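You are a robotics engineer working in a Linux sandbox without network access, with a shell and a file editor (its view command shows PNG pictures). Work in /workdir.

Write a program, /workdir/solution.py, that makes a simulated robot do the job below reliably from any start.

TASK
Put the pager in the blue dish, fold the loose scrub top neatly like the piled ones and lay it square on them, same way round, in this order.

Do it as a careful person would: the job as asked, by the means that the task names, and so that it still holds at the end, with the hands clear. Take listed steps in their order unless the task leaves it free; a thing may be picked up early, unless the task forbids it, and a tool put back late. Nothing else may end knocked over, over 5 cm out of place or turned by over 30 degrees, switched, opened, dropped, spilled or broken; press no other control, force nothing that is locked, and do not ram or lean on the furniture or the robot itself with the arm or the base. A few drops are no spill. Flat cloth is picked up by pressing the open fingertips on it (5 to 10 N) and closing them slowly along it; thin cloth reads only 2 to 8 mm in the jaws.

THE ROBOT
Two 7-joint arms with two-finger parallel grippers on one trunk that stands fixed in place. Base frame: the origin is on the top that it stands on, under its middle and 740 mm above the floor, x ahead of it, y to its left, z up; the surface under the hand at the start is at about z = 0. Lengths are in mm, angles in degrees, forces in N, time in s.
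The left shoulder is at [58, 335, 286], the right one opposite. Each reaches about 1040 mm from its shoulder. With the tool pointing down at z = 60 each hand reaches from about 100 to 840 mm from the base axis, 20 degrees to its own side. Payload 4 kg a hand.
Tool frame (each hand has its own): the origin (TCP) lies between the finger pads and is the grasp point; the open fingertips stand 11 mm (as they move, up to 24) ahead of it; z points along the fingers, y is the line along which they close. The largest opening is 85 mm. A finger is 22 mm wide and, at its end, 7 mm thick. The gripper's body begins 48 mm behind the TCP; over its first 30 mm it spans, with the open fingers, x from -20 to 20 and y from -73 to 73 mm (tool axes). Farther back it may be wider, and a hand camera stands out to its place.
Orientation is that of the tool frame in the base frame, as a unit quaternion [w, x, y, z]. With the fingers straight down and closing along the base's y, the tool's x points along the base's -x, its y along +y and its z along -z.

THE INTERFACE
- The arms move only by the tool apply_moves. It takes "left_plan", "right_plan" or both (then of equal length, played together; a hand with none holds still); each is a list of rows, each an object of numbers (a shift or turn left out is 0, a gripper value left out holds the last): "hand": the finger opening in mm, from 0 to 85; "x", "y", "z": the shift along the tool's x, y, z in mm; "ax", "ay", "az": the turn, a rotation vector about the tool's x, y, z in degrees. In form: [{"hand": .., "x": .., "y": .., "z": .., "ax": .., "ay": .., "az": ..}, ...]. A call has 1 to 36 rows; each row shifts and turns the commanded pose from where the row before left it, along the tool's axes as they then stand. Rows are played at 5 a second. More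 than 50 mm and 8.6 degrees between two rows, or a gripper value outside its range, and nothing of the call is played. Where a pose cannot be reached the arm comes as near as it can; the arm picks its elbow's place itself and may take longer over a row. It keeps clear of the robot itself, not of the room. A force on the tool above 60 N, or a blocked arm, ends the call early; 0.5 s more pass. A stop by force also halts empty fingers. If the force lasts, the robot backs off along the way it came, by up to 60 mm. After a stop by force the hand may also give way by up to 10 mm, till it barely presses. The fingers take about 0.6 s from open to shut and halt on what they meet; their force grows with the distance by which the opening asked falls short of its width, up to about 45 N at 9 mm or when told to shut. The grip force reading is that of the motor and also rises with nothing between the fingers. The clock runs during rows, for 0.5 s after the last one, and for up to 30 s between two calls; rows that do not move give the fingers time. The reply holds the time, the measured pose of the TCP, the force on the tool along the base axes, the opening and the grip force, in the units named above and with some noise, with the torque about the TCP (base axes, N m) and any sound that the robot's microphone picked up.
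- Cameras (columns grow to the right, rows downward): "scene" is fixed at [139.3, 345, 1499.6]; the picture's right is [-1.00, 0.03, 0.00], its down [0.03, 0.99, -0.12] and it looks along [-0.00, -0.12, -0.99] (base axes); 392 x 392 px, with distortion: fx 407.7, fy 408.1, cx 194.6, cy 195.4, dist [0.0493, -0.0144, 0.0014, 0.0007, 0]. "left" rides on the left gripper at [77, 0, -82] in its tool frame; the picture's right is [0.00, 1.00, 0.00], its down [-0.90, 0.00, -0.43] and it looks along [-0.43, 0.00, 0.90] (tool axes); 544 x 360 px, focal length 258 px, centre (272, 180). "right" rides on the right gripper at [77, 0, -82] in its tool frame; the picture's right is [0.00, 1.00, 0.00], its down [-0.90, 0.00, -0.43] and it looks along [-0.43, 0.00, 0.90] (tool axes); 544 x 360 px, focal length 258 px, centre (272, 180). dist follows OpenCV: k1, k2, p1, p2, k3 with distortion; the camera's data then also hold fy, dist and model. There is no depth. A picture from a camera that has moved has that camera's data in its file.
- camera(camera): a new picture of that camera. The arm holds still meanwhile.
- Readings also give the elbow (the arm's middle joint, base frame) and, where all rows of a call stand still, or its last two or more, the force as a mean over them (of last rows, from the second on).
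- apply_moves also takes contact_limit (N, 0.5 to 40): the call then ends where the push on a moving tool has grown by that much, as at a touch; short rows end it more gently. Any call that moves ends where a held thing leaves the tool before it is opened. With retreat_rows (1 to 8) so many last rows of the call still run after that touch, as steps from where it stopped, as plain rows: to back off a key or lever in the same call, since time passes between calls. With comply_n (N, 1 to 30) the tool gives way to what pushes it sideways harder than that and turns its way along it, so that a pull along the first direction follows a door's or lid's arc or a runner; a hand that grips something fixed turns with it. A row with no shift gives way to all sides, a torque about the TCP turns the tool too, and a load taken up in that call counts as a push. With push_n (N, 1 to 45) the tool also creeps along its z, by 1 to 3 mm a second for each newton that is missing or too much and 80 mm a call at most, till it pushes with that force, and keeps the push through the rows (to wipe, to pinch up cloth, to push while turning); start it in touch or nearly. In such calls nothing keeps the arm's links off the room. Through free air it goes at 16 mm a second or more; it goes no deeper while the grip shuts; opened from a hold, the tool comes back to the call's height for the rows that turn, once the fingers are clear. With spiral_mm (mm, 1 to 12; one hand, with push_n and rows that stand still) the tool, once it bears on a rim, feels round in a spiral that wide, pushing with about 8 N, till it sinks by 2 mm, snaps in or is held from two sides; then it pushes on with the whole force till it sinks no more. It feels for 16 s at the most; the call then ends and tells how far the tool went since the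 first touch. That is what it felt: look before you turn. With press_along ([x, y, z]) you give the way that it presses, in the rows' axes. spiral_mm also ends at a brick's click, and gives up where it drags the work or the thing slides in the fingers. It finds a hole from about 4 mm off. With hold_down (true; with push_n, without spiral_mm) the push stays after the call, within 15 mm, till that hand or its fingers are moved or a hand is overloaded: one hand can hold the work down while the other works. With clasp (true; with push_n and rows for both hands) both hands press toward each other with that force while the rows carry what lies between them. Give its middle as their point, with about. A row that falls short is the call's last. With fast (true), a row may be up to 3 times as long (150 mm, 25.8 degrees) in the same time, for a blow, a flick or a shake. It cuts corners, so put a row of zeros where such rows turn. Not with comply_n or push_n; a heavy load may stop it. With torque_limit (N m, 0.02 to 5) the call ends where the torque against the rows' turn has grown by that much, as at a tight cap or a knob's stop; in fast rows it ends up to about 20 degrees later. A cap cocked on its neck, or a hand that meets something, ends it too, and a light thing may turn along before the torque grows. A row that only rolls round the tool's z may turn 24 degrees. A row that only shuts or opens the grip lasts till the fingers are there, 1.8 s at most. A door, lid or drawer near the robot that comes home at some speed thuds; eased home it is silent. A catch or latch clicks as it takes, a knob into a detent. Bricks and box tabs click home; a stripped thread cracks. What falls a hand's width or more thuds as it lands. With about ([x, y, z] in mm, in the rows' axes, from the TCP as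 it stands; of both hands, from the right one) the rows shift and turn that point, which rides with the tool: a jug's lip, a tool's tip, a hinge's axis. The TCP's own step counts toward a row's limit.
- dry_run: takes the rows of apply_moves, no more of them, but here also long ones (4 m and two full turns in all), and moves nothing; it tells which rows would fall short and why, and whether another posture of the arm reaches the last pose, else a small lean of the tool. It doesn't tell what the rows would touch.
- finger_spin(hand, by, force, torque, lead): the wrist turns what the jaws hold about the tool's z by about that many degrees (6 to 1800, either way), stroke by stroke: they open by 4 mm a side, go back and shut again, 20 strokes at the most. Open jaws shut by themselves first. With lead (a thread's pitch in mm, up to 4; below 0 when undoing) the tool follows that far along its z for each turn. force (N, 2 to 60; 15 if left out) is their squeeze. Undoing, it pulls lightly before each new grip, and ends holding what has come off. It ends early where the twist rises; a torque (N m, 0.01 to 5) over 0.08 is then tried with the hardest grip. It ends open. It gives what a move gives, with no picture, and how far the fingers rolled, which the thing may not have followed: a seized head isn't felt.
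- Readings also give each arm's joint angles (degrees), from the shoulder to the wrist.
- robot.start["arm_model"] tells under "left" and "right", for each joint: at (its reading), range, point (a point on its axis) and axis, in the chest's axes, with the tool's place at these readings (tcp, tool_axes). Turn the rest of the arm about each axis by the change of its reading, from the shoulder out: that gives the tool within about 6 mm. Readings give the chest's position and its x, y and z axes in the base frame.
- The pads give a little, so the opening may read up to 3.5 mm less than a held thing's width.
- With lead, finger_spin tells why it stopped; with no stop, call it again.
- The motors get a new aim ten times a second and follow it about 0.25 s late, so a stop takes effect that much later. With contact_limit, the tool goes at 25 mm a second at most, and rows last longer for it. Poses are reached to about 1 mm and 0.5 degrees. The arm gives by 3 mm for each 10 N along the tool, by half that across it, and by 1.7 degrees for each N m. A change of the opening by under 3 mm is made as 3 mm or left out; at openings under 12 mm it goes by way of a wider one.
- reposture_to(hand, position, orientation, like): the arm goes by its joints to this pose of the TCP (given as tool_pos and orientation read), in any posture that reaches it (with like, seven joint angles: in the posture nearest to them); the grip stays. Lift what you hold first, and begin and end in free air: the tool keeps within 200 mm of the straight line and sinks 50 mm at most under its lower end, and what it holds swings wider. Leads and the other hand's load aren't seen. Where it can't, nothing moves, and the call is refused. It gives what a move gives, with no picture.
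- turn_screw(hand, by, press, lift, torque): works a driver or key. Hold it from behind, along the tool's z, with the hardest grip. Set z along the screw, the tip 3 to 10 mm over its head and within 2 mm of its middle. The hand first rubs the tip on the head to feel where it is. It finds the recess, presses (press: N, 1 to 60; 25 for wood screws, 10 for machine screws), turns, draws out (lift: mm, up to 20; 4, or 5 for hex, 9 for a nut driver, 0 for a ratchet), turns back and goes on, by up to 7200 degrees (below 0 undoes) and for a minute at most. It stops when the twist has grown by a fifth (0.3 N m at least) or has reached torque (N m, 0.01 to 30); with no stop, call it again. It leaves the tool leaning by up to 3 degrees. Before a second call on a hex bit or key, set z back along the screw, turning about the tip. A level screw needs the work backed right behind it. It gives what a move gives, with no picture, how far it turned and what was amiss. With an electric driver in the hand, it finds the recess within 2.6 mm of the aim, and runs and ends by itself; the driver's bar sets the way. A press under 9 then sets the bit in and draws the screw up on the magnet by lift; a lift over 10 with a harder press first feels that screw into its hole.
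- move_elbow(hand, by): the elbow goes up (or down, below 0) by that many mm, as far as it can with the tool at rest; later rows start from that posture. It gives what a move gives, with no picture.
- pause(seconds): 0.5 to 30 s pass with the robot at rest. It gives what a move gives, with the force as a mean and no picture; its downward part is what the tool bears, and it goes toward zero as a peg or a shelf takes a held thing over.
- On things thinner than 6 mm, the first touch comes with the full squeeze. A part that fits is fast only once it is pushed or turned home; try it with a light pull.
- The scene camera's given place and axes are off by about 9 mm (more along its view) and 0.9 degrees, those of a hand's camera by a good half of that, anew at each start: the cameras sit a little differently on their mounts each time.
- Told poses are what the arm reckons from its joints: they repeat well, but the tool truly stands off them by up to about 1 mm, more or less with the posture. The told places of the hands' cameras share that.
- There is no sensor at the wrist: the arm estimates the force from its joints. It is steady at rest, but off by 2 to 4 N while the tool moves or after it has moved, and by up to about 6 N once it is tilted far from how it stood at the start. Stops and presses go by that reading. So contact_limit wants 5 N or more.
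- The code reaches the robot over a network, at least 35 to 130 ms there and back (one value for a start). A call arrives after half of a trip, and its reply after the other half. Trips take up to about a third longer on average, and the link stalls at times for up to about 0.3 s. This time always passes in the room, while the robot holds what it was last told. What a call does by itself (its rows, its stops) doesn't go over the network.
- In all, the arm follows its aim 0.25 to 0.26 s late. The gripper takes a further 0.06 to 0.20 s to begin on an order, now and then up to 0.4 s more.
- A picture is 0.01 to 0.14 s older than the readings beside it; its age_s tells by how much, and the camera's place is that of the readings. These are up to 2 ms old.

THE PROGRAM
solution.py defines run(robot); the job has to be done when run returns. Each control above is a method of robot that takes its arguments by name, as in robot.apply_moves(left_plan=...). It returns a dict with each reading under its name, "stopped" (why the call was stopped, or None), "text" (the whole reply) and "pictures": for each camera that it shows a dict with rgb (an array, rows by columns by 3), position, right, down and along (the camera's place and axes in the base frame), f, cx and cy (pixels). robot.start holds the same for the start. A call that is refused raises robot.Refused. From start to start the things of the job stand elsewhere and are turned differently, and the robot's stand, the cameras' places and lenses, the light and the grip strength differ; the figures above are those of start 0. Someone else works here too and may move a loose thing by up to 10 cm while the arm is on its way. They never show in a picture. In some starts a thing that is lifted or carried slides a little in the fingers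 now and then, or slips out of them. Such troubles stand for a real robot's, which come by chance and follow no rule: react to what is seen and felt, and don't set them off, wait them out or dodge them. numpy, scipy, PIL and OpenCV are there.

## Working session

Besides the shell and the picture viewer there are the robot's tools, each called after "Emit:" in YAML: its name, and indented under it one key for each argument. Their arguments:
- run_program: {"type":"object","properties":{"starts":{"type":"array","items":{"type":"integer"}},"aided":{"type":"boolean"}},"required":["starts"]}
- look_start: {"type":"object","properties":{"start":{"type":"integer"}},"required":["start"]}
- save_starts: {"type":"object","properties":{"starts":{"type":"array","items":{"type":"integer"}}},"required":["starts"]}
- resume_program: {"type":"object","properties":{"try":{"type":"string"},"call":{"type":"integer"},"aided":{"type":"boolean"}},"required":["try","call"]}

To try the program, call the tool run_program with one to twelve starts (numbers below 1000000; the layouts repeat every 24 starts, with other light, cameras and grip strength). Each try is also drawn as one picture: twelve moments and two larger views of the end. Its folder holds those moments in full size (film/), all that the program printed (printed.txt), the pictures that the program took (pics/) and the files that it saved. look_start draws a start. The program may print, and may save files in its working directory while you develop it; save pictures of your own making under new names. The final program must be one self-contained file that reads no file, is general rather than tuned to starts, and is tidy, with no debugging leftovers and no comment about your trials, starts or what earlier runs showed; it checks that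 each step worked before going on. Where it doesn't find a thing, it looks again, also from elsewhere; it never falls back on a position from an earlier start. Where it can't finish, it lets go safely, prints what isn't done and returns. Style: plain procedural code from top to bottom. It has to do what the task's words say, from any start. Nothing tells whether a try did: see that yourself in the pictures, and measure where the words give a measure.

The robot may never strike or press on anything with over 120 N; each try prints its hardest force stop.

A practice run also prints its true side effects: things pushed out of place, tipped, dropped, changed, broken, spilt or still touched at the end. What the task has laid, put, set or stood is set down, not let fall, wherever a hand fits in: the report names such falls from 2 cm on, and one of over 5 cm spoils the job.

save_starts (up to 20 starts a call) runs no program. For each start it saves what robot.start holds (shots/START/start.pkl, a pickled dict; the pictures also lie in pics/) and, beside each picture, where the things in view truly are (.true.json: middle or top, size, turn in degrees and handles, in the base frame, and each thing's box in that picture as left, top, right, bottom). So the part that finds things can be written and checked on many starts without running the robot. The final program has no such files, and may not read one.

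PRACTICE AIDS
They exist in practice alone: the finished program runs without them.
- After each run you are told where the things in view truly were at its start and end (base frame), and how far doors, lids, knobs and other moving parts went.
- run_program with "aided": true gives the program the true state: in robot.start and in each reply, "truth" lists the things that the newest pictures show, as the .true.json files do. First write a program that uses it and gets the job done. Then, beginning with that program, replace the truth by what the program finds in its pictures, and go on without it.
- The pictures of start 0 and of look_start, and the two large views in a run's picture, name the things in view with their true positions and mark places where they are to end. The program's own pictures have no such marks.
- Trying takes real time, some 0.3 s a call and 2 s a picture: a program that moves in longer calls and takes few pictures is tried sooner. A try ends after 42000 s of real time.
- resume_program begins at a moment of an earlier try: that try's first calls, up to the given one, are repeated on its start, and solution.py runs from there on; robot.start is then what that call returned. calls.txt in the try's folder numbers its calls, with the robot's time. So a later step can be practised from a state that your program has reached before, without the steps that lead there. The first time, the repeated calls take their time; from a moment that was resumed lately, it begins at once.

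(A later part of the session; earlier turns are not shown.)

View /workdir/dev/t.png

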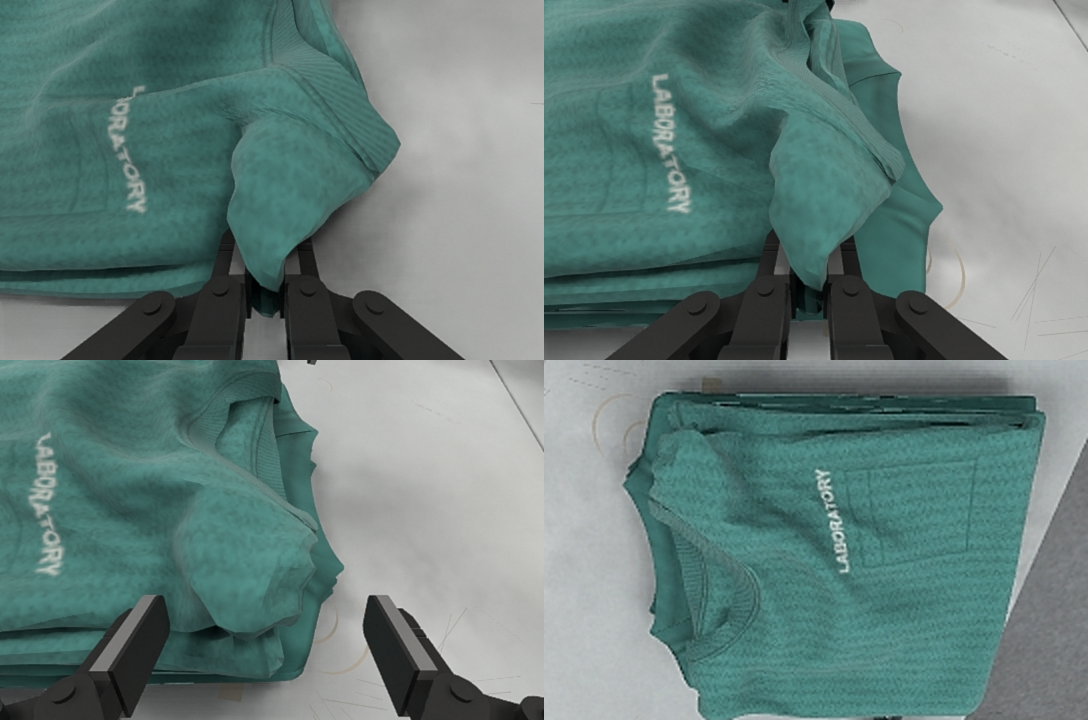

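```bash
cd /workdir; wc -l src/*.py
```

```text
   90 src/a_head.py
  209 src/b_motion.py
  330 src/c_vision.py
  548 src/d_steps.py
   60 src/z_debug.py
 1237 total
```

```bash
cd /workdir; cat src/a_head.py src/b_motion.py
```

```text
"""Put the pager in the blue dish, then fold the loose scrub top and lay it on the pile.

The top is spread face up, turned over with one side folded, folded on the other side and
across, and laid on the pile face up. Every step starts from a new picture.
Lengths are in mm, angles in degrees. A frame is (origin xy, azimuth of its x axis).
"""
import cv2
import numpy as np
from scipy.spatial.transform import Rotation

HANDS = ("left", "right")
SHOULDER = {"left": np.array([58.0, 335.0, 286.0]), "right": np.array([58.0, -335.0, 286.0])}
UPPER_ARM, FOREARM, HAND, TIPS = 420.0, 314.0, 309.0, 20.0

TABLE_DEPTH = 715.0
PAGER_SIZE, PAGER_HEIGHT = (72.0, 46.0), 20.0
DISH_SIZE, DISH_HEIGHT = (150.0, 110.0), 25.0
PILE_SIZE = (368.0, 282.0)
PILE_OUTLINE = [(-181, -140), (148, -140), (157, -90), (176, -76), (162, -35), (162, 35),
                (176, 76), (157, 90), (148, 140), (-181, 140), (-181, -140)]

# The top's cut: x runs from the middle of the neck away from the hem, y to the left of that.
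NECKLINE = [(0, 0), (3, 35), (10, 60), (20, 76), (2, 91), (-41, 208), (-126, 364)]
COLLAR_TIP, HEM = 20.0, -660.0
LETTERING = (-172.0, -75.0)
SHOULDER_WIDTH, HEM_WIDTH = 280.0, 277.0

state = {}


class Trouble(Exception):
    """A step did not work out."""


# ---------------------------------------------------------------- geometry

def unit(angle):
    return np.array([np.cos(np.radians(angle)), np.sin(np.radians(angle))])


def azimuth(vector):
    return float(np.degrees(np.arctan2(vector[1], vector[0])))


def wrap(angle, period=360.0):
    return (angle + period / 2) % period - period / 2


def norm(vector):
    return float(np.linalg.norm(vector))


def xyz(xy, z):
    return np.array([xy[0], xy[1], z], float)


def axes_of(frame):
    return np.array([unit(frame[1]), unit(frame[1] + 90)])


def to_base(frame, points):
    return frame[0] + np.asarray(points, float) @ axes_of(frame)


def to_local(frame, points):
    return (np.asarray(points, float) - frame[0]) @ axes_of(frame).T


def rectangle(size):
    x, y = size[0] / 2, size[1] / 2
    return [(x, -y), (x, y), (-x, y), (-x, -y), (x, -y)]


def clearance(frame, size, points):
    """How far points lie outside a rectangle about a frame's origin; negative inside it."""
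    beyond = abs(to_local(frame, points)) - np.array(size) / 2
    return np.linalg.norm(np.maximum(beyond, 0), axis=-1) + np.minimum(beyond.max(-1), 0)


def shoulder_x(y):
    """Where the top's upper edge is, at y from its middle."""
    return float(np.interp(abs(y), [p[1] for p in NECKLINE], [p[0] for p in NECKLINE]))


def neck_outline(right, left):
    """The top's upper edge from y = right to y = left."""
    ys = sorted({right, left} | {s * y for _, y in NECKLINE for s in (-1, 1) if right < s * y < left})
    return [(shoulder_x(y), y) for y in ys]



# ---------------------------------------------------------------- arms
# An aim is (x, y, z, heading, lean x, lean y): the fingers point down with the camera on the
# side of the heading, and are then leaned about their tips by so many degrees toward x and y.

def reading(hand, name):
    return state["reply"][f"{hand}_{name}"]


def pose_of(hand):
    w, x, y, z = reading(hand, "orientation")
    return np.array(reading(hand, "tool_pos"), float), Rotation.from_quat([x, y, z, w]).as_matrix()


def orientation(heading, lean):
    c, s = unit(heading)
    down = np.array([[c, s, 0], [s, -c, 0], [0, 0, -1]])
    return Rotation.from_rotvec([lean[1], -lean[0], 0], degrees=True).as_matrix() @ down


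def tip_swing(axes):
    """How far a lean about the TCP carries the fingertips."""
    return TIPS * (axes[:, 2] + (0, 0, 1))


def pose_at(target):
    axes = orientation(target[3], target[4:])
    return target[:3] - tip_swing(axes), axes


def outward(hand, position):
    return azimuth(position[:2] - SHOULDER[hand][:2])


def aim_now(hand):
    """The hand's present aim, its heading counted the way the wrist is wound."""
    position, axes = pose_of(hand)
    lean = np.degrees(np.arccos(np.clip(-axes[2, 2], -1, 1))) * unit(azimuth(axes[:, 2]))
    heading = -azimuth(orientation(0, lean).T @ axes[:, 0])
    wound = outward(hand, position) + reading(hand, "joint angles")[6] * (-1 if hand == "left" else 1)
    return np.array([*(position + tip_swing(axes)), wound + wrap(heading - wound), *lean])


def strain(hand, position, leans):
    """For each lean, how far the arm is outside its easy range at this place, or its wrist behind the table."""
    tilt = np.radians(np.linalg.norm(leans, axis=1))
    fingers = np.column_stack([np.radians(leans) * np.sinc(tilt / np.pi)[:, None], -np.cos(tilt)])
    wrist = position - (0, 0, TIPS) - (HAND + TIPS) * fingers - SHOULDER[hand]
    span, radius = np.linalg.norm(wrist, axis=1), np.linalg.norm(wrist[:, :2], axis=1)
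    bend = np.arccos(np.clip((FOREARM ** 2 + span ** 2 - UPPER_ARM ** 2) / (2 * FOREARM * span), -1, 1))
    slope = np.arctan2(wrist[:, 2], radius) - bend
    forearm = np.column_stack([np.cos(slope)[:, None] * wrist[:, :2] / radius[:, None], np.sin(slope)])
    kink = np.degrees(np.arccos(np.clip((forearm * fingers).sum(1), -1, 1)))
    excess = [3 * (span - 711), 3 * (275 - span), 10 * (kink - 106), 150 - radius]
    if "room" in state:
        excess.append(-3 * (to_local(state["room"], (wrist + SHOULDER[hand])[:, :2])[:, 0] + TABLE_DEPTH))
    return (np.maximum(excess, 0) ** 2).sum(0)


def aim(hand, xy, z, heading, lean=(0, 0), level=False):
    """An aim with the asked lean, or the nearest one in easy reach; level keeps the fingertips level."""
    span = np.arange(-76, 77, 2.0)
    changes = span[:, None] * unit(heading) if level else np.stack(np.meshgrid(span, span), -1).reshape(-1, 2)
    position = xyz(xy, z)
    lean = lean + changes[np.argmin(strain(hand, position, lean + changes) + (changes ** 2).sum(1))]
    out = outward(hand, position)
    return np.array([*position, out + wrap(heading - out), *lean])


def shifted(start, xy=(0, 0), z=0):
    return start + [xy[0], xy[1], z, 0, 0, 0]


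def play(paths, openings=(), **options):
    """Plays one row for each aim of each hand's path; the first rows set these openings."""
    for first in range(0, max(map(len, paths.values())), 36):
        plans = {}
        for hand, path in paths.items():
            position, axes = pose_of(hand)
            rows = plans[f"{hand}_plan"] = []
            for k, target in enumerate(path[first:first + 36], first):
                goal, goal_axes = pose_at(target)
                shift = axes.T @ (goal - position)
                turn = Rotation.from_matrix(axes.T @ goal_axes).as_rotvec(degrees=True)
                shift, turn = shift * 49.5 / max(49.5, norm(shift)), turn * 8.5 / max(8.5, norm(turn))
                position, axes = position + axes @ shift, axes @ Rotation.from_rotvec(turn, degrees=True).as_matrix()
                rows.append(dict(zip(("x", "y", "z", "ax", "ay", "az"), np.round([*shift, *turn], 3).tolist())))
                if k < len(openings):
                    rows[-1]["hand"] = float(openings[k])
        state["reply"] = state["robot"].apply_moves(**plans, **options)
        dbg_call(paths, first, options) #DBG
        if state["reply"]["stopped"]:
            if "contact_limit" not in options:
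                raise Trouble(state["reply"]["stopped"])
            return


def move(ways, step=45, opening=None, **options):
    """Moves the hands together through their lists of aims, by at most step mm a row."""
    paths = {hand: [aim_now(hand)] for hand in ways}
    for targets in zip(*ways.values()):
        changes = [target - paths[hand][-1] for hand, target in zip(ways, targets)]
        count = int(np.ceil(max(max(norm(change[:3]) / step, norm(change[3:]) / 7.5, 1) for change in changes)))
        for hand, change in zip(ways, changes):
            start = paths[hand][-1]
            paths[hand] += [start + change * k / count for k in range(1, count + 1)]
    play({hand: path[1:] for hand, path in paths.items()}, [] if opening is None else [opening], **options)


def untwist(hand, target):
    """Brings the arm to an aim in free air by its joints, with the elbow up."""
    sign, out = (-1 if hand == "left" else 1), outward(hand, target)
    position, axes = pose_at(target)
    x, y, z, w = Rotation.from_matrix(axes).as_quat().tolist()
    like = [sign * out, 30, 0, 80, 0, 70, sign * float(target[3] - out)]
    dbg('   untwist', hand, target.round(), reading(hand, "joint angles")) #DBG
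    try:
        state["reply"] = state["robot"].reposture_to(hand=hand, position=position.tolist(), orientation=[w, x, y, z],
                                                     like=like)
    except state["robot"].Refused as refusal:
        dbg('   refused', str(refusal)[:150]) #DBG
        if norm(target - aim_now(hand)) > 40:
            raise Trouble(f"the {hand} arm cannot get there") from refusal
    dbg('   ->', reading(hand, "joint angles")) #DBG


def travel(targets):
    """Brings the open hands through free air to {hand: aim}, unless they are there."""
    if any(norm(target - aim_now(hand)) > 6 or reading(hand, "width") < 80 for hand, target in targets.items()):
        move({hand: [target] for hand, target in targets.items()}, opening=85)
    for hand, target in targets.items():
        if norm(target - aim_now(hand)) > 40 or abs(reading(hand, "joint angles")[2]) > 60:
            untwist(hand, target)


def set_opening(hands, opening):
    play({hand: [aim_now(hand)] for hand in hands}, [opening])


def rise(hands, by=80):
    move({hand: [shifted(aim_now(hand), z=by)] for hand in hands})


def tip_height(target, opening=0):
    """How high an aim is when the fingertips touch the table."""
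    axes = orientation(target[3], target[4:])
    return TIPS - axes[2, 2] * (np.interp(opening, [0, 40, 60, 85], [23, 22, 19, 11]) - TIPS) + 11 * abs(axes[2, 0])


def holds(hand):
    return reading(hand, "width") > 1.0


def pinch(spots, opening=36, height=1.5, inward=None, tilt=0, creep=0, sweep=0):
    """Pinches up cloth at {hand: (xy, heading, lean toward the heading)}.

    At an edge, inward points onto the cloth: tilt lowers the outer finger, which first sweeps
    the edge inward with the inner one in the air, and the hand creeps inward as it shuts.
    """
    way = np.zeros(2) if inward is None else unit(inward)
    todo = list(spots)
    for attempt in range(3):
        ways = {}
        for hand in todo:
            xy, heading, lean = spots[hand]
            target = aim(hand, xy, 22, heading, tilt * way + lean * unit(heading), level=True)
            down = shifted(target, z=height + tip_height(target) - 22)
            steep = down + [0, 0, 6, 0, *(9 * way)] if sweep else down
            ways[hand] = [shifted(steep, -sweep * way, z) for z in (70, 40, 10, 4, 0)]
            if sweep:
                ways[hand] += [shifted(steep, -share * sweep * way) for share in (0.75, 0.5, 0.25, 0)] + [down]
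        move(ways, opening=opening)
        shares = np.array([0, *np.linspace(0, 1, max(7, round(opening / 7))), 1])
        play({hand: [shifted(aim_now(hand), share * creep * way) for share in shares] for hand in todo},
             opening * (1 - shares), push_n=7.5 + attempt)
        dbg_status('pinch') #DBG
        todo = [hand for hand in todo if not holds(hand)]
        if not todo:
            return
        rise(todo, 40)
        opening = min(85, opening + 8)
    raise Trouble("the fingers could not pinch up the cloth")


def carry(ways, step=35):
    """Carries pinched cloth through {hand: [(xy, z, heading), ...]}."""
    move({hand: [aim(hand, *point) for point in way] for hand, way in ways.items()}, step)
    dbg_status('carried') #DBG
    if any(reading(hand, "width") < 0.3 for hand in ways):
        raise Trouble("the cloth slipped out of the fingers")


def release(direction, stroke, opening=36):
    """Opens the hands and strokes the cloth's end flat along a direction, through [(distance, rise, lean), ...]."""
    dips = {hand: opening / 2 * abs(pose_of(hand)[1][2, 1]) for hand in HANDS}
    play({hand: [shifted(aim_now(hand), z=max(0, dip - 4))] for hand, dip in dips.items()}, [opening])
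    way, starts = unit(direction), {hand: aim_now(hand) for hand in HANDS}
    move({hand: [aim(hand, start[:2] + d * way, start[2] + z, start[3], start[4:] + lean * way) for d, z, lean in stroke]
          for hand, start in starts.items()}, 15)
    rise(HANDS, 85)


def unpinch(direction, opening, creep):
    """Plays a pinch backward, so that the ridge between the fingers sinks flat along a direction."""
    shares = np.linspace(0.15, 1, 9)
    play({hand: [shifted(aim_now(hand), share * creep * unit(direction)) for share in shares] for hand in HANDS},
         opening * shares)
    dbg_peek() #DBG
    rise(HANDS, 85)
```

```bash
cd /workdir; cat src/c_vision.py
```

```text
# ---------------------------------------------------------------- pictures

def project(picture, points):
    """Pixels of base points; those behind the camera fall outside the picture."""
    ray = points - picture["position"]
    depth = np.maximum(ray @ picture["along"], 1e-3)
    return np.stack([picture["cx"] + picture["f"] * (ray @ picture["right"]) / depth,
                     picture["cy"] + picture["f"] * (ray @ picture["down"]) / depth], -1)


def sample(pictures, name, xy, z):
    """The named map's values at places at height z, each from the nearest camera that shows it; else nan."""
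    points = np.concatenate([xy, np.full(xy.shape[:-1] + (1,), float(z))], -1)
    values, nearest = np.full(xy.shape[:-1], np.nan, np.float32), np.inf
    for picture in pictures:
        pixels = np.clip(project(picture, points), -10, 5000).astype(np.float32)
        seen = cv2.remap(picture[name], pixels[..., 0], pixels[..., 1], cv2.INTER_LINEAR, borderValue=np.nan)
        distance = np.where(np.isnan(seen), np.inf, np.linalg.norm(points - picture["position"], axis=-1))
        values, nearest = np.where(distance < nearest, seen, values), np.minimum(distance, nearest)
    return values


def finger_edges(side, opening):
    """Points on four edges of an open fingertip, in the tool frame, clockwise for the right one."""
    inner, outer, tip = side * opening / 2, side * (opening / 2 + 7.3), 11.0
    edges = [((11, outer, tip - 11), (11, outer, tip - 2)),
             ((11, outer - side, tip), (11, inner + 1.5 * side, tip)),
             ((9, inner, tip), (-8, inner, tip)),
             ((-10.5, inner, tip - 3), (-10.5, inner, tip - 22))]
    return np.array([np.linspace(a, b, 8) for a, b in edges])


def corrected(picture, error):
    """The picture with its camera shifted along its own axes and rolled."""
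    right, down, along = picture["right"], picture["down"], picture["along"]
    return dict(picture, position=picture["position"] + error[0] * right + error[1] * down + error[2] * along,
                right=right + error[3] * down, down=down - error[3] * right)


def mount_error(picture, pose, opening):
    """The correction that puts the open fingertips where the picture has them; None if unclear."""
    light = np.log(cv2.GaussianBlur(picture["rgb"].astype(np.float32).mean(2), (0, 0), 0.8) + 10)
    error = np.zeros(4)
    for search in (np.arange(-36, 36.1, 1.0), np.arange(-4, 4.1, 0.2)):
        shifts = np.stack(np.meshgrid(search, search), -1).reshape(-1, 2)
        camera, rows, found = corrected(picture, error), [], []
        for side in (-1, 1):
            points = pose[0] + finger_edges(side, opening) @ pose[1].T
            pixels = project(camera, points)
            along = pixels[:, -1:] - pixels[:, :1]
            across = 1.5 * side * along[..., ::-1] * [-1, 1] / np.linalg.norm(along, axis=2, keepdims=True)
            contrast = 0
            for sign in (1, -1):
                at = ((pixels + sign * across).reshape(-1, 2) + shifts[:, None]).astype(np.float32)
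                contrast = contrast + sign * cv2.remap(light, at[..., 0], at[..., 1], cv2.INTER_LINEAR)
            score = np.sqrt(np.maximum(contrast.reshape(-1, 4, 8).mean(2), 0)).mean(1)
            if score.max() < 0.45:
                return None
            u, v = (pixels[2, 0] - [picture["cx"], picture["cy"]]) / picture["f"]
            depth = (points[2, 0] - camera["position"]) @ camera["along"]
            rows += [[-1 / depth, 0, u / depth, v], [0, -1 / depth, v / depth, -u]]
            found += list(shifts[score.argmax()] / picture["f"])
        error = error + np.linalg.solve(rows, found)
    return error


def prepare(picture, pose, opening, error):
    """The picture with its camera corrected, and maps of what it shows (nan where the fingers are)."""
    picture = corrected(picture, error)
    rgb = cv2.GaussianBlur(picture["rgb"].astype(np.float32), (0, 0), 0.7) + 2
    plain = rgb[rgb.max(2) < 1.3 * rgb.min(2)]
    if len(plain) > 2000:
        light = plain.mean(1)
        white = np.median(plain[light >= np.percentile(light, 70)], 0)
    else:
        white = np.full(3, 2 * np.median(rgb))
    rgb = rgb / white
    red, green, blue = rgb[..., 0], rgb[..., 1], rgb[..., 2]
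    cloth = np.minimum(((green - red) / (green + red) - 0.12) * 8, (1.17 - blue / green) * 5)
    cloth = np.where(rgb.max(2) < 0.09, -1, cloth)
    dish = np.minimum(blue / red - 1.9, (blue / green - 1.45) * 2)
    lime = np.where(green > red, np.clip((green - blue) / (green + blue) * 10 - 0.3, 0, 1), 0) * (cloth < 0)
    tips = project(picture, pose[0] + np.array([[13, -opening / 2, 26 - opening / 6],
                                                [-11, -opening / 2, 26 - opening / 6],
                                                [-11, opening / 2, 26 - opening / 6]]) @ pose[1].T)
    rows, columns = np.mgrid[:rgb.shape[0], :rgb.shape[1]]
    aside = abs(columns - tips[1:, 0].mean()) - (tips[2, 0] - tips[1, 0]) / 2
    below = rows - tips[0, 1] + 1
    hidden = (below > 0) & (aside > -6) & ((aside < 38 + 1.3 * below) | (below > 80)) | (below > 115)
    maps = {"cloth": np.clip(cloth, -1, 1), "dish": np.clip(dish, -1, 1), "light": rgb.mean(2), "lime": lime}
    for name, image in maps.items():
        picture[name] = np.where(hidden, np.nan, image).astype(np.float32)
    return picture


def plan_view(pictures, name, middle, reach, z, step):
    """A map of the named kind on the plane at height z, and the place of each of its cells."""
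    span = np.arange(-reach, reach, step)
    cells = np.asarray(middle) + np.stack(np.meshgrid(span, span, indexing="ij"), -1)
    return sample(pictures, name, cells, z), cells


def patches(pictures, name, middle, reach, z, step=2.0, close=6.0):
    """Connected patches of the named kind, holes filled, largest first."""
    values, cells = plan_view(pictures, name, middle, reach, z, step)
    kernel = np.ones((2 * round(close / step / 2) + 1,) * 2, np.uint8)
    mask = cv2.morphologyEx((values > 0).astype(np.uint8), cv2.MORPH_CLOSE, kernel)
    unseen, found = cv2.dilate(np.isnan(values).astype(np.uint8), np.ones((5, 5), np.uint8)), []
    for contour in cv2.findContours(mask, cv2.RETR_EXTERNAL, cv2.CHAIN_APPROX_NONE)[0]:
        area = cv2.contourArea(contour) * step ** 2
        if area > 500:
            border = cells[contour[:, 0, 1], contour[:, 0, 0]]
            centre, size, angle = cv2.minAreaRect(border.astype(np.float32))
            found.append({"frame": (np.array(centre), angle if size[0] > size[1] else angle + 90),
                          "size": np.array([max(size), min(size)]) + step, "area": area, "border": border,
                          "whole": unseen[contour[:, 0, 1], contour[:, 0, 0]].mean() < 0.12})
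    return sorted(found, key=lambda patch: -patch["area"])


def stations(lines, spacing=6.0):
    """Points along counter-clockwise outlines, with their outward normals."""
    points, normals = [], []
    for line in lines:
        for a, b in zip(np.array(line[:-1], float), np.array(line[1:], float)):
            count = max(1, round(norm(b - a) / spacing))
            points += [a + (b - a) * (k + 0.5) / count for k in range(count)]
            normals += [unit(azimuth(b - a) - 90)] * count
    return np.array(points), np.array(normals)


def edge_gaps(pictures, name, points, normals, z, reach):
    """How far along each normal the nearest outer edge lies, and which points are in view."""
    steps = np.arange(-reach - 4, reach + 4.1, 1.0)
    values = sample(pictures, name, points[:, None] + steps[:, None] * normals[:, None], z)
    leaves = (values[:, :-7] > 0) & (values[:, 3:-4] > 0) & (values[:, 4:-3] <= 0) & (values[:, 7:] <= 0)
    at = steps[3:-4] + 0.5
    nearest = np.where(leaves, abs(at), np.inf).argmin(1)
    return np.where(leaves.any(1), at[nearest], np.nan), np.isfinite(values[:, len(steps) // 2])


def align(pictures, name, lines, frame, z, reach=40, slack=4.0):
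    """Moves a frame till its outlines lie on the picture's edges. Also gives the share that does."""
    local, local_normals = stations(lines)
    for scale in np.geomspace(reach, slack, 8):
        points, normals = to_base(frame, local), local_normals @ axes_of(frame)
        gaps, _ = edge_gaps(pictures, name, points, normals, z, min(reach, round(2 * scale)))
        pivot, seen = points.mean(0), np.isfinite(gaps)
        arms = points - pivot
        rows = np.column_stack([normals, (arms[:, 0] * normals[:, 1] - arms[:, 1] * normals[:, 0]) / 100])[seen]
        weighted = rows / (1 + (gaps[seen, None] / scale * 2) ** 2)
        move = np.linalg.solve(weighted.T @ rows + 0.3 * np.eye(3), weighted.T @ gaps[seen])
        turn = np.degrees(move[2] / 100)
        frame = (to_base((pivot + move[:2], turn), frame[0] - pivot), frame[1] + turn)
    gaps, in_view = edge_gaps(pictures, name, to_base(frame, local), local_normals @ axes_of(frame), z, reach)
    return frame, (abs(gaps) < slack).sum() / max(in_view.sum(), 0.4 * len(local))


def edge_point(pictures, frame, point, facing, length=50, z=8, reach=45):
    """The cloth's edge near a point of a frame, facing that way, in the frame; None if unseen."""
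    points = point + np.arange(-length / 2, length / 2 + 1, 4.0)[:, None] * unit(facing + 90)
    normals = np.tile(unit(facing + frame[1]), (len(points), 1))
    gaps, _ = edge_gaps(pictures, "cloth", to_base(frame, points), normals, z, reach)
    return point + np.nanmedian(gaps) * unit(facing) if np.isfinite(gaps).mean() > 0.4 else None


def lettering(pictures, middle, reach, z):
    """Middle and direction of the white lettering on the cloth, or None."""
    values, cells = plan_view(pictures, "cloth", middle, reach, z, 1.5)
    light, _ = plan_view(pictures, "light", middle, reach, z, 1.5)
    cloth = (values > 0).astype(np.uint8)
    if not cloth.any():
        return None
    inside = cv2.erode(cv2.morphologyEx(cloth, cv2.MORPH_CLOSE, np.ones((21, 21), np.uint8)), np.ones((7, 7), np.uint8))
    letters = ((inside > 0) & (values < 0.6) & (light > 1.22 * np.median(light[cloth > 0]))).astype(np.uint8)
    count, labels = cv2.connectedComponents(cv2.dilate(letters, np.ones((7, 7), np.uint8)))
    best = None
    for label in range(1, count):
        points = cells[(labels == label) & (letters > 0)]
        if len(points) > 60:
            spread, directions = np.linalg.eigh(np.cov(points.T))
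            if 18 < np.sqrt(spread[1]) < 40 and np.sqrt(spread[0]) < 9 and (best is None or len(points) > best[0]):
                best = len(points), points.mean(0), azimuth(directions[:, 1])
    return best and best[1:]




# ---------------------------------------------------------------- finding the things

def find_table_edge(pictures):
    """The table's far edge as a frame whose x points off the table, or None."""
    points, slopes = [], []
    for picture in pictures:
        light, cells = plan_view([picture], "light", (450, 0), 800, 0, 4.0)
        things = np.fmax(*[sample([picture], name, cells, 0) for name in ("cloth", "dish")]) > 0
        slope = np.stack(np.gradient(np.log(light + 0.1)), -1)
        keep = (np.linalg.norm(slope, axis=2) > 0.02) & (cv2.dilate(things.astype(np.uint8), np.ones((9, 9))) == 0)
        points.append(cells[keep])
        slopes.append(np.clip(slope[keep], -0.2, 0.2))
    points, slopes = np.concatenate(points), np.concatenate(slopes)
    best, bell = (0, 0, 0), np.exp(-(np.arange(-6, 7) / 3) ** 2)
    for angles in (np.arange(-80, 80.1, 1.0), np.arange(-1, 1.01, 0.2)):
        for angle in best[1] + angles:
            drops = np.histogram(points @ unit(angle), np.arange(199, 1000, 2), weights=-slopes @ unit(angle))[0]
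            drops = np.convolve(drops, bell, "same")
            best = max(best, (drops.max(), angle, 200 + 2 * drops.argmax()))
    return (best[2] * unit(best[1]), best[1]) if best[0] > 12 else None


def find_pager(pictures, middle, reach, z=PAGER_HEIGHT):
    """The pager's frame, by matching a drawing of its face, or None."""
    best, angles = (0, np.asarray(middle), 0), np.arange(0, 360, 15.0)
    for step in (2.0, 1.0):
        span = np.arange(-46, 46.1, step)
        grid = np.stack(np.meshgrid(span, span, indexing="ij"), -1)
        light, cells = plan_view(pictures, "light", best[1], reach + 46, z, step)
        lime = np.nan_to_num(sample(pictures, "lime", cells, z))
        coloured = np.fmax(*[sample(pictures, name, cells, z) for name in ("cloth", "dish")]) > 0
        light = np.where(coloured | np.isnan(light), 0.7, np.minimum(light, 0.9)).astype(np.float32)
        half, best = len(span) // 2, (0, *best[1:])
        for angle in best[2] + angles:
            x, y = np.moveaxis(to_local((0, angle), grid), -1, 0)
            display = (abs(x) < 30) & (abs(y - 7) < 10)
            keys = (abs(x) < 26) & (abs(wrap(x, 19)) < 6) & (abs(y + 13) < 4)
            body = (abs(x) < PAGER_SIZE[0] / 2) & (abs(y) < PAGER_SIZE[1] / 2) & ~display & ~keys
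            score = 0
            for seen, drawn in ((light, ~body), (lime, display)):
                drawn = cv2.GaussianBlur(drawn.astype(np.float32), (0, 0), 2 / step)
                spread = np.sqrt(abs(cv2.blur(seen ** 2, x.shape) - cv2.blur(seen, x.shape) ** 2)) + 0.02
                match = cv2.filter2D(seen, -1, (drawn - drawn.mean()) / drawn.std() / drawn.size) / spread
                score = score + match[half:-half, half:-half] / 2
            row, column = np.unravel_index(score.argmax(), score.shape)
            if score[row, column] > best[0]:
                best = score[row, column], cells[row + half, column + half], angle
        reach, angles = 8, np.arange(-12, 12.1, 1.5)
    state['score']=best[0] #DBG
    return best[1:] if best[0] > 0.48 else None


def find_dish(pictures, middle, reach):
    """The blue dish's frame, or None."""
    for picture in pictures:
        for patch in patches([picture], "dish", middle, reach, DISH_HEIGHT / 2):
            if patch["whole"] and np.all(abs(patch["size"] - 8 - DISH_SIZE) < 22):
                return patch["frame"]
    return None


def find_pile(pictures, middle, reach, z):
    """The frame of the pile's top piece, x toward its collar, or None."""
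    for picture in pictures:
        for patch in patches([picture], "cloth", middle, reach, z, 4.0):
            if patch["whole"] and np.all(abs(patch["size"] - PILE_SIZE) < 50):
                centre, angle = patch["frame"]
                fits = [align([picture], "cloth", [PILE_OUTLINE], (centre, angle + turn), z, 24) for turn in (0, 180)]
                frame, share = max(fits, key=lambda fit: fit[1])
                if share > 0.45:
                    return frame
    return None


def find_outline(pictures, name, outline, guess, z, reach=40):
    """The frame near a guessed one in which an outline lies on the picture's edges, or None."""
    frame, share = align(pictures, name, [outline], guess, z, reach)
    dbg('  outline', name, 'moved', to_local(guess, frame[0]), round(frame[1] - guess[1], 1), 'share', round(share, 2)) #DBG
    return frame if share > 0.55 else None


def find_loose_top(pictures, middle, reach):
    """The loose top's frame, from its lettering and the shoulder on that side, or None."""
    for picture in pictures:
        for patch in patches([picture], "cloth", middle, reach, 6, 4.0):
            found = patch["size"][0] > 450 and lettering([picture], patch["frame"][0], 220, 8)
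            for turn in (-90, 90) if found else ():
                guess = (to_base((found[0], found[1] + turn), np.negative(LETTERING)), found[1] + turn)
                frame, share = align([picture], "cloth", [neck_outline(-340, -60)], guess, 4, 30)
                if share > 0.7:
                    return frame
    return None


def find_hem_corner(pictures, top):
    """The hem's corner that lay under the flat sleeve, as a frame with the cloth between its axes."""
    near = to_base(top, (-145, -375))
    borders = [patch["border"] for patch in patches(pictures, "cloth", near, 160, 2) if patch["area"] > 3000]
    borders = [border for border in borders if np.median(to_local(state["room"], border)[:, 1]) > 0]
    if not borders:
        return None
    tip = borders[0][np.argmax(borders[0] @ unit(top[1] - 70))]
    return find_outline(pictures, "cloth", [(0, 90), (0, 0), (90, 0)], (tip, top[1] + 65), 2, 25)


def find_strip_end(pictures, body, half_widths):
    """The hem's two corners, near the robot and far from it, in the body's frame; None if unseen."""
    corners = []
    for side, half in zip((1, -1), half_widths):
        edge = edge_point(pictures, body, (HEM + 60, side * half), side * 90)
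        if edge is None:
            return None
        hem = edge_point(pictures, body, (HEM, edge[1] - side * 25), 180, 30)
        corners.append(np.array([HEM if hem is None else hem[0], edge[1]]))
    return corners


def find_shoulders(pictures, packet):
    """The folded top's shoulder edges and its sides beside them, left and right; None if unseen."""
    sides = [edge_point(pictures, packet, (-35, side * SHOULDER_WIDTH / 2), side * 90, 24, 10, 35) for side in (1, -1)]
    ends = [edge_point(pictures, packet, (0, side * 108), 0, 16, 3, 30) for side in (1, -1)]
    if any(edge is None for edge in sides + ends):
        return None
    return np.array([[end[0], side[1]] for end, side in zip(ends, sides)])


def find_packet(pictures, guess):
    """The folded top's frame (origin between its shoulders) and its length from there; None if unseen."""
    for patch in patches(pictures, "cloth", guess[0], 300, 12, 1.5):
        if patch["whole"] and np.all(abs(patch["size"] - PILE_SIZE) < 70):
            frame = (patch["frame"][0], guess[1] + wrap(patch["frame"][1] - guess[1], 180))
            edges = [edge_point(pictures, frame, (x, side * patch["size"][1] / 2), side * 90, 60, 12)
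                     for x in (-120, 90) for side in (1, -1)]
            if all(edge is not None for edge in edges):
                back, front = to_base(frame, (edges[0] + edges[1]) / 2), to_base(frame, (edges[2] + edges[3]) / 2)
                frame = (front, azimuth(front - back))
                outline = to_local(frame, patch["border"])[:, 0]
                shoulders = find_shoulders(pictures, (to_base(frame, (outline.max() - 22, 0)), frame[1]))
                dbg('  packet L', round(outline.max() - np.percentile(outline, 8)), 'W', round(edges[0][1] - edges[1][1]), round(edges[2][1] - edges[3][1]), shoulders) #DBG
                if shoulders is not None:
                    front = outline.max() - 22 + shoulders[:, 0].mean()
                    return (to_base(frame, (front, 0)), frame[1]), front - np.percentile(outline, 8)
    return None
```

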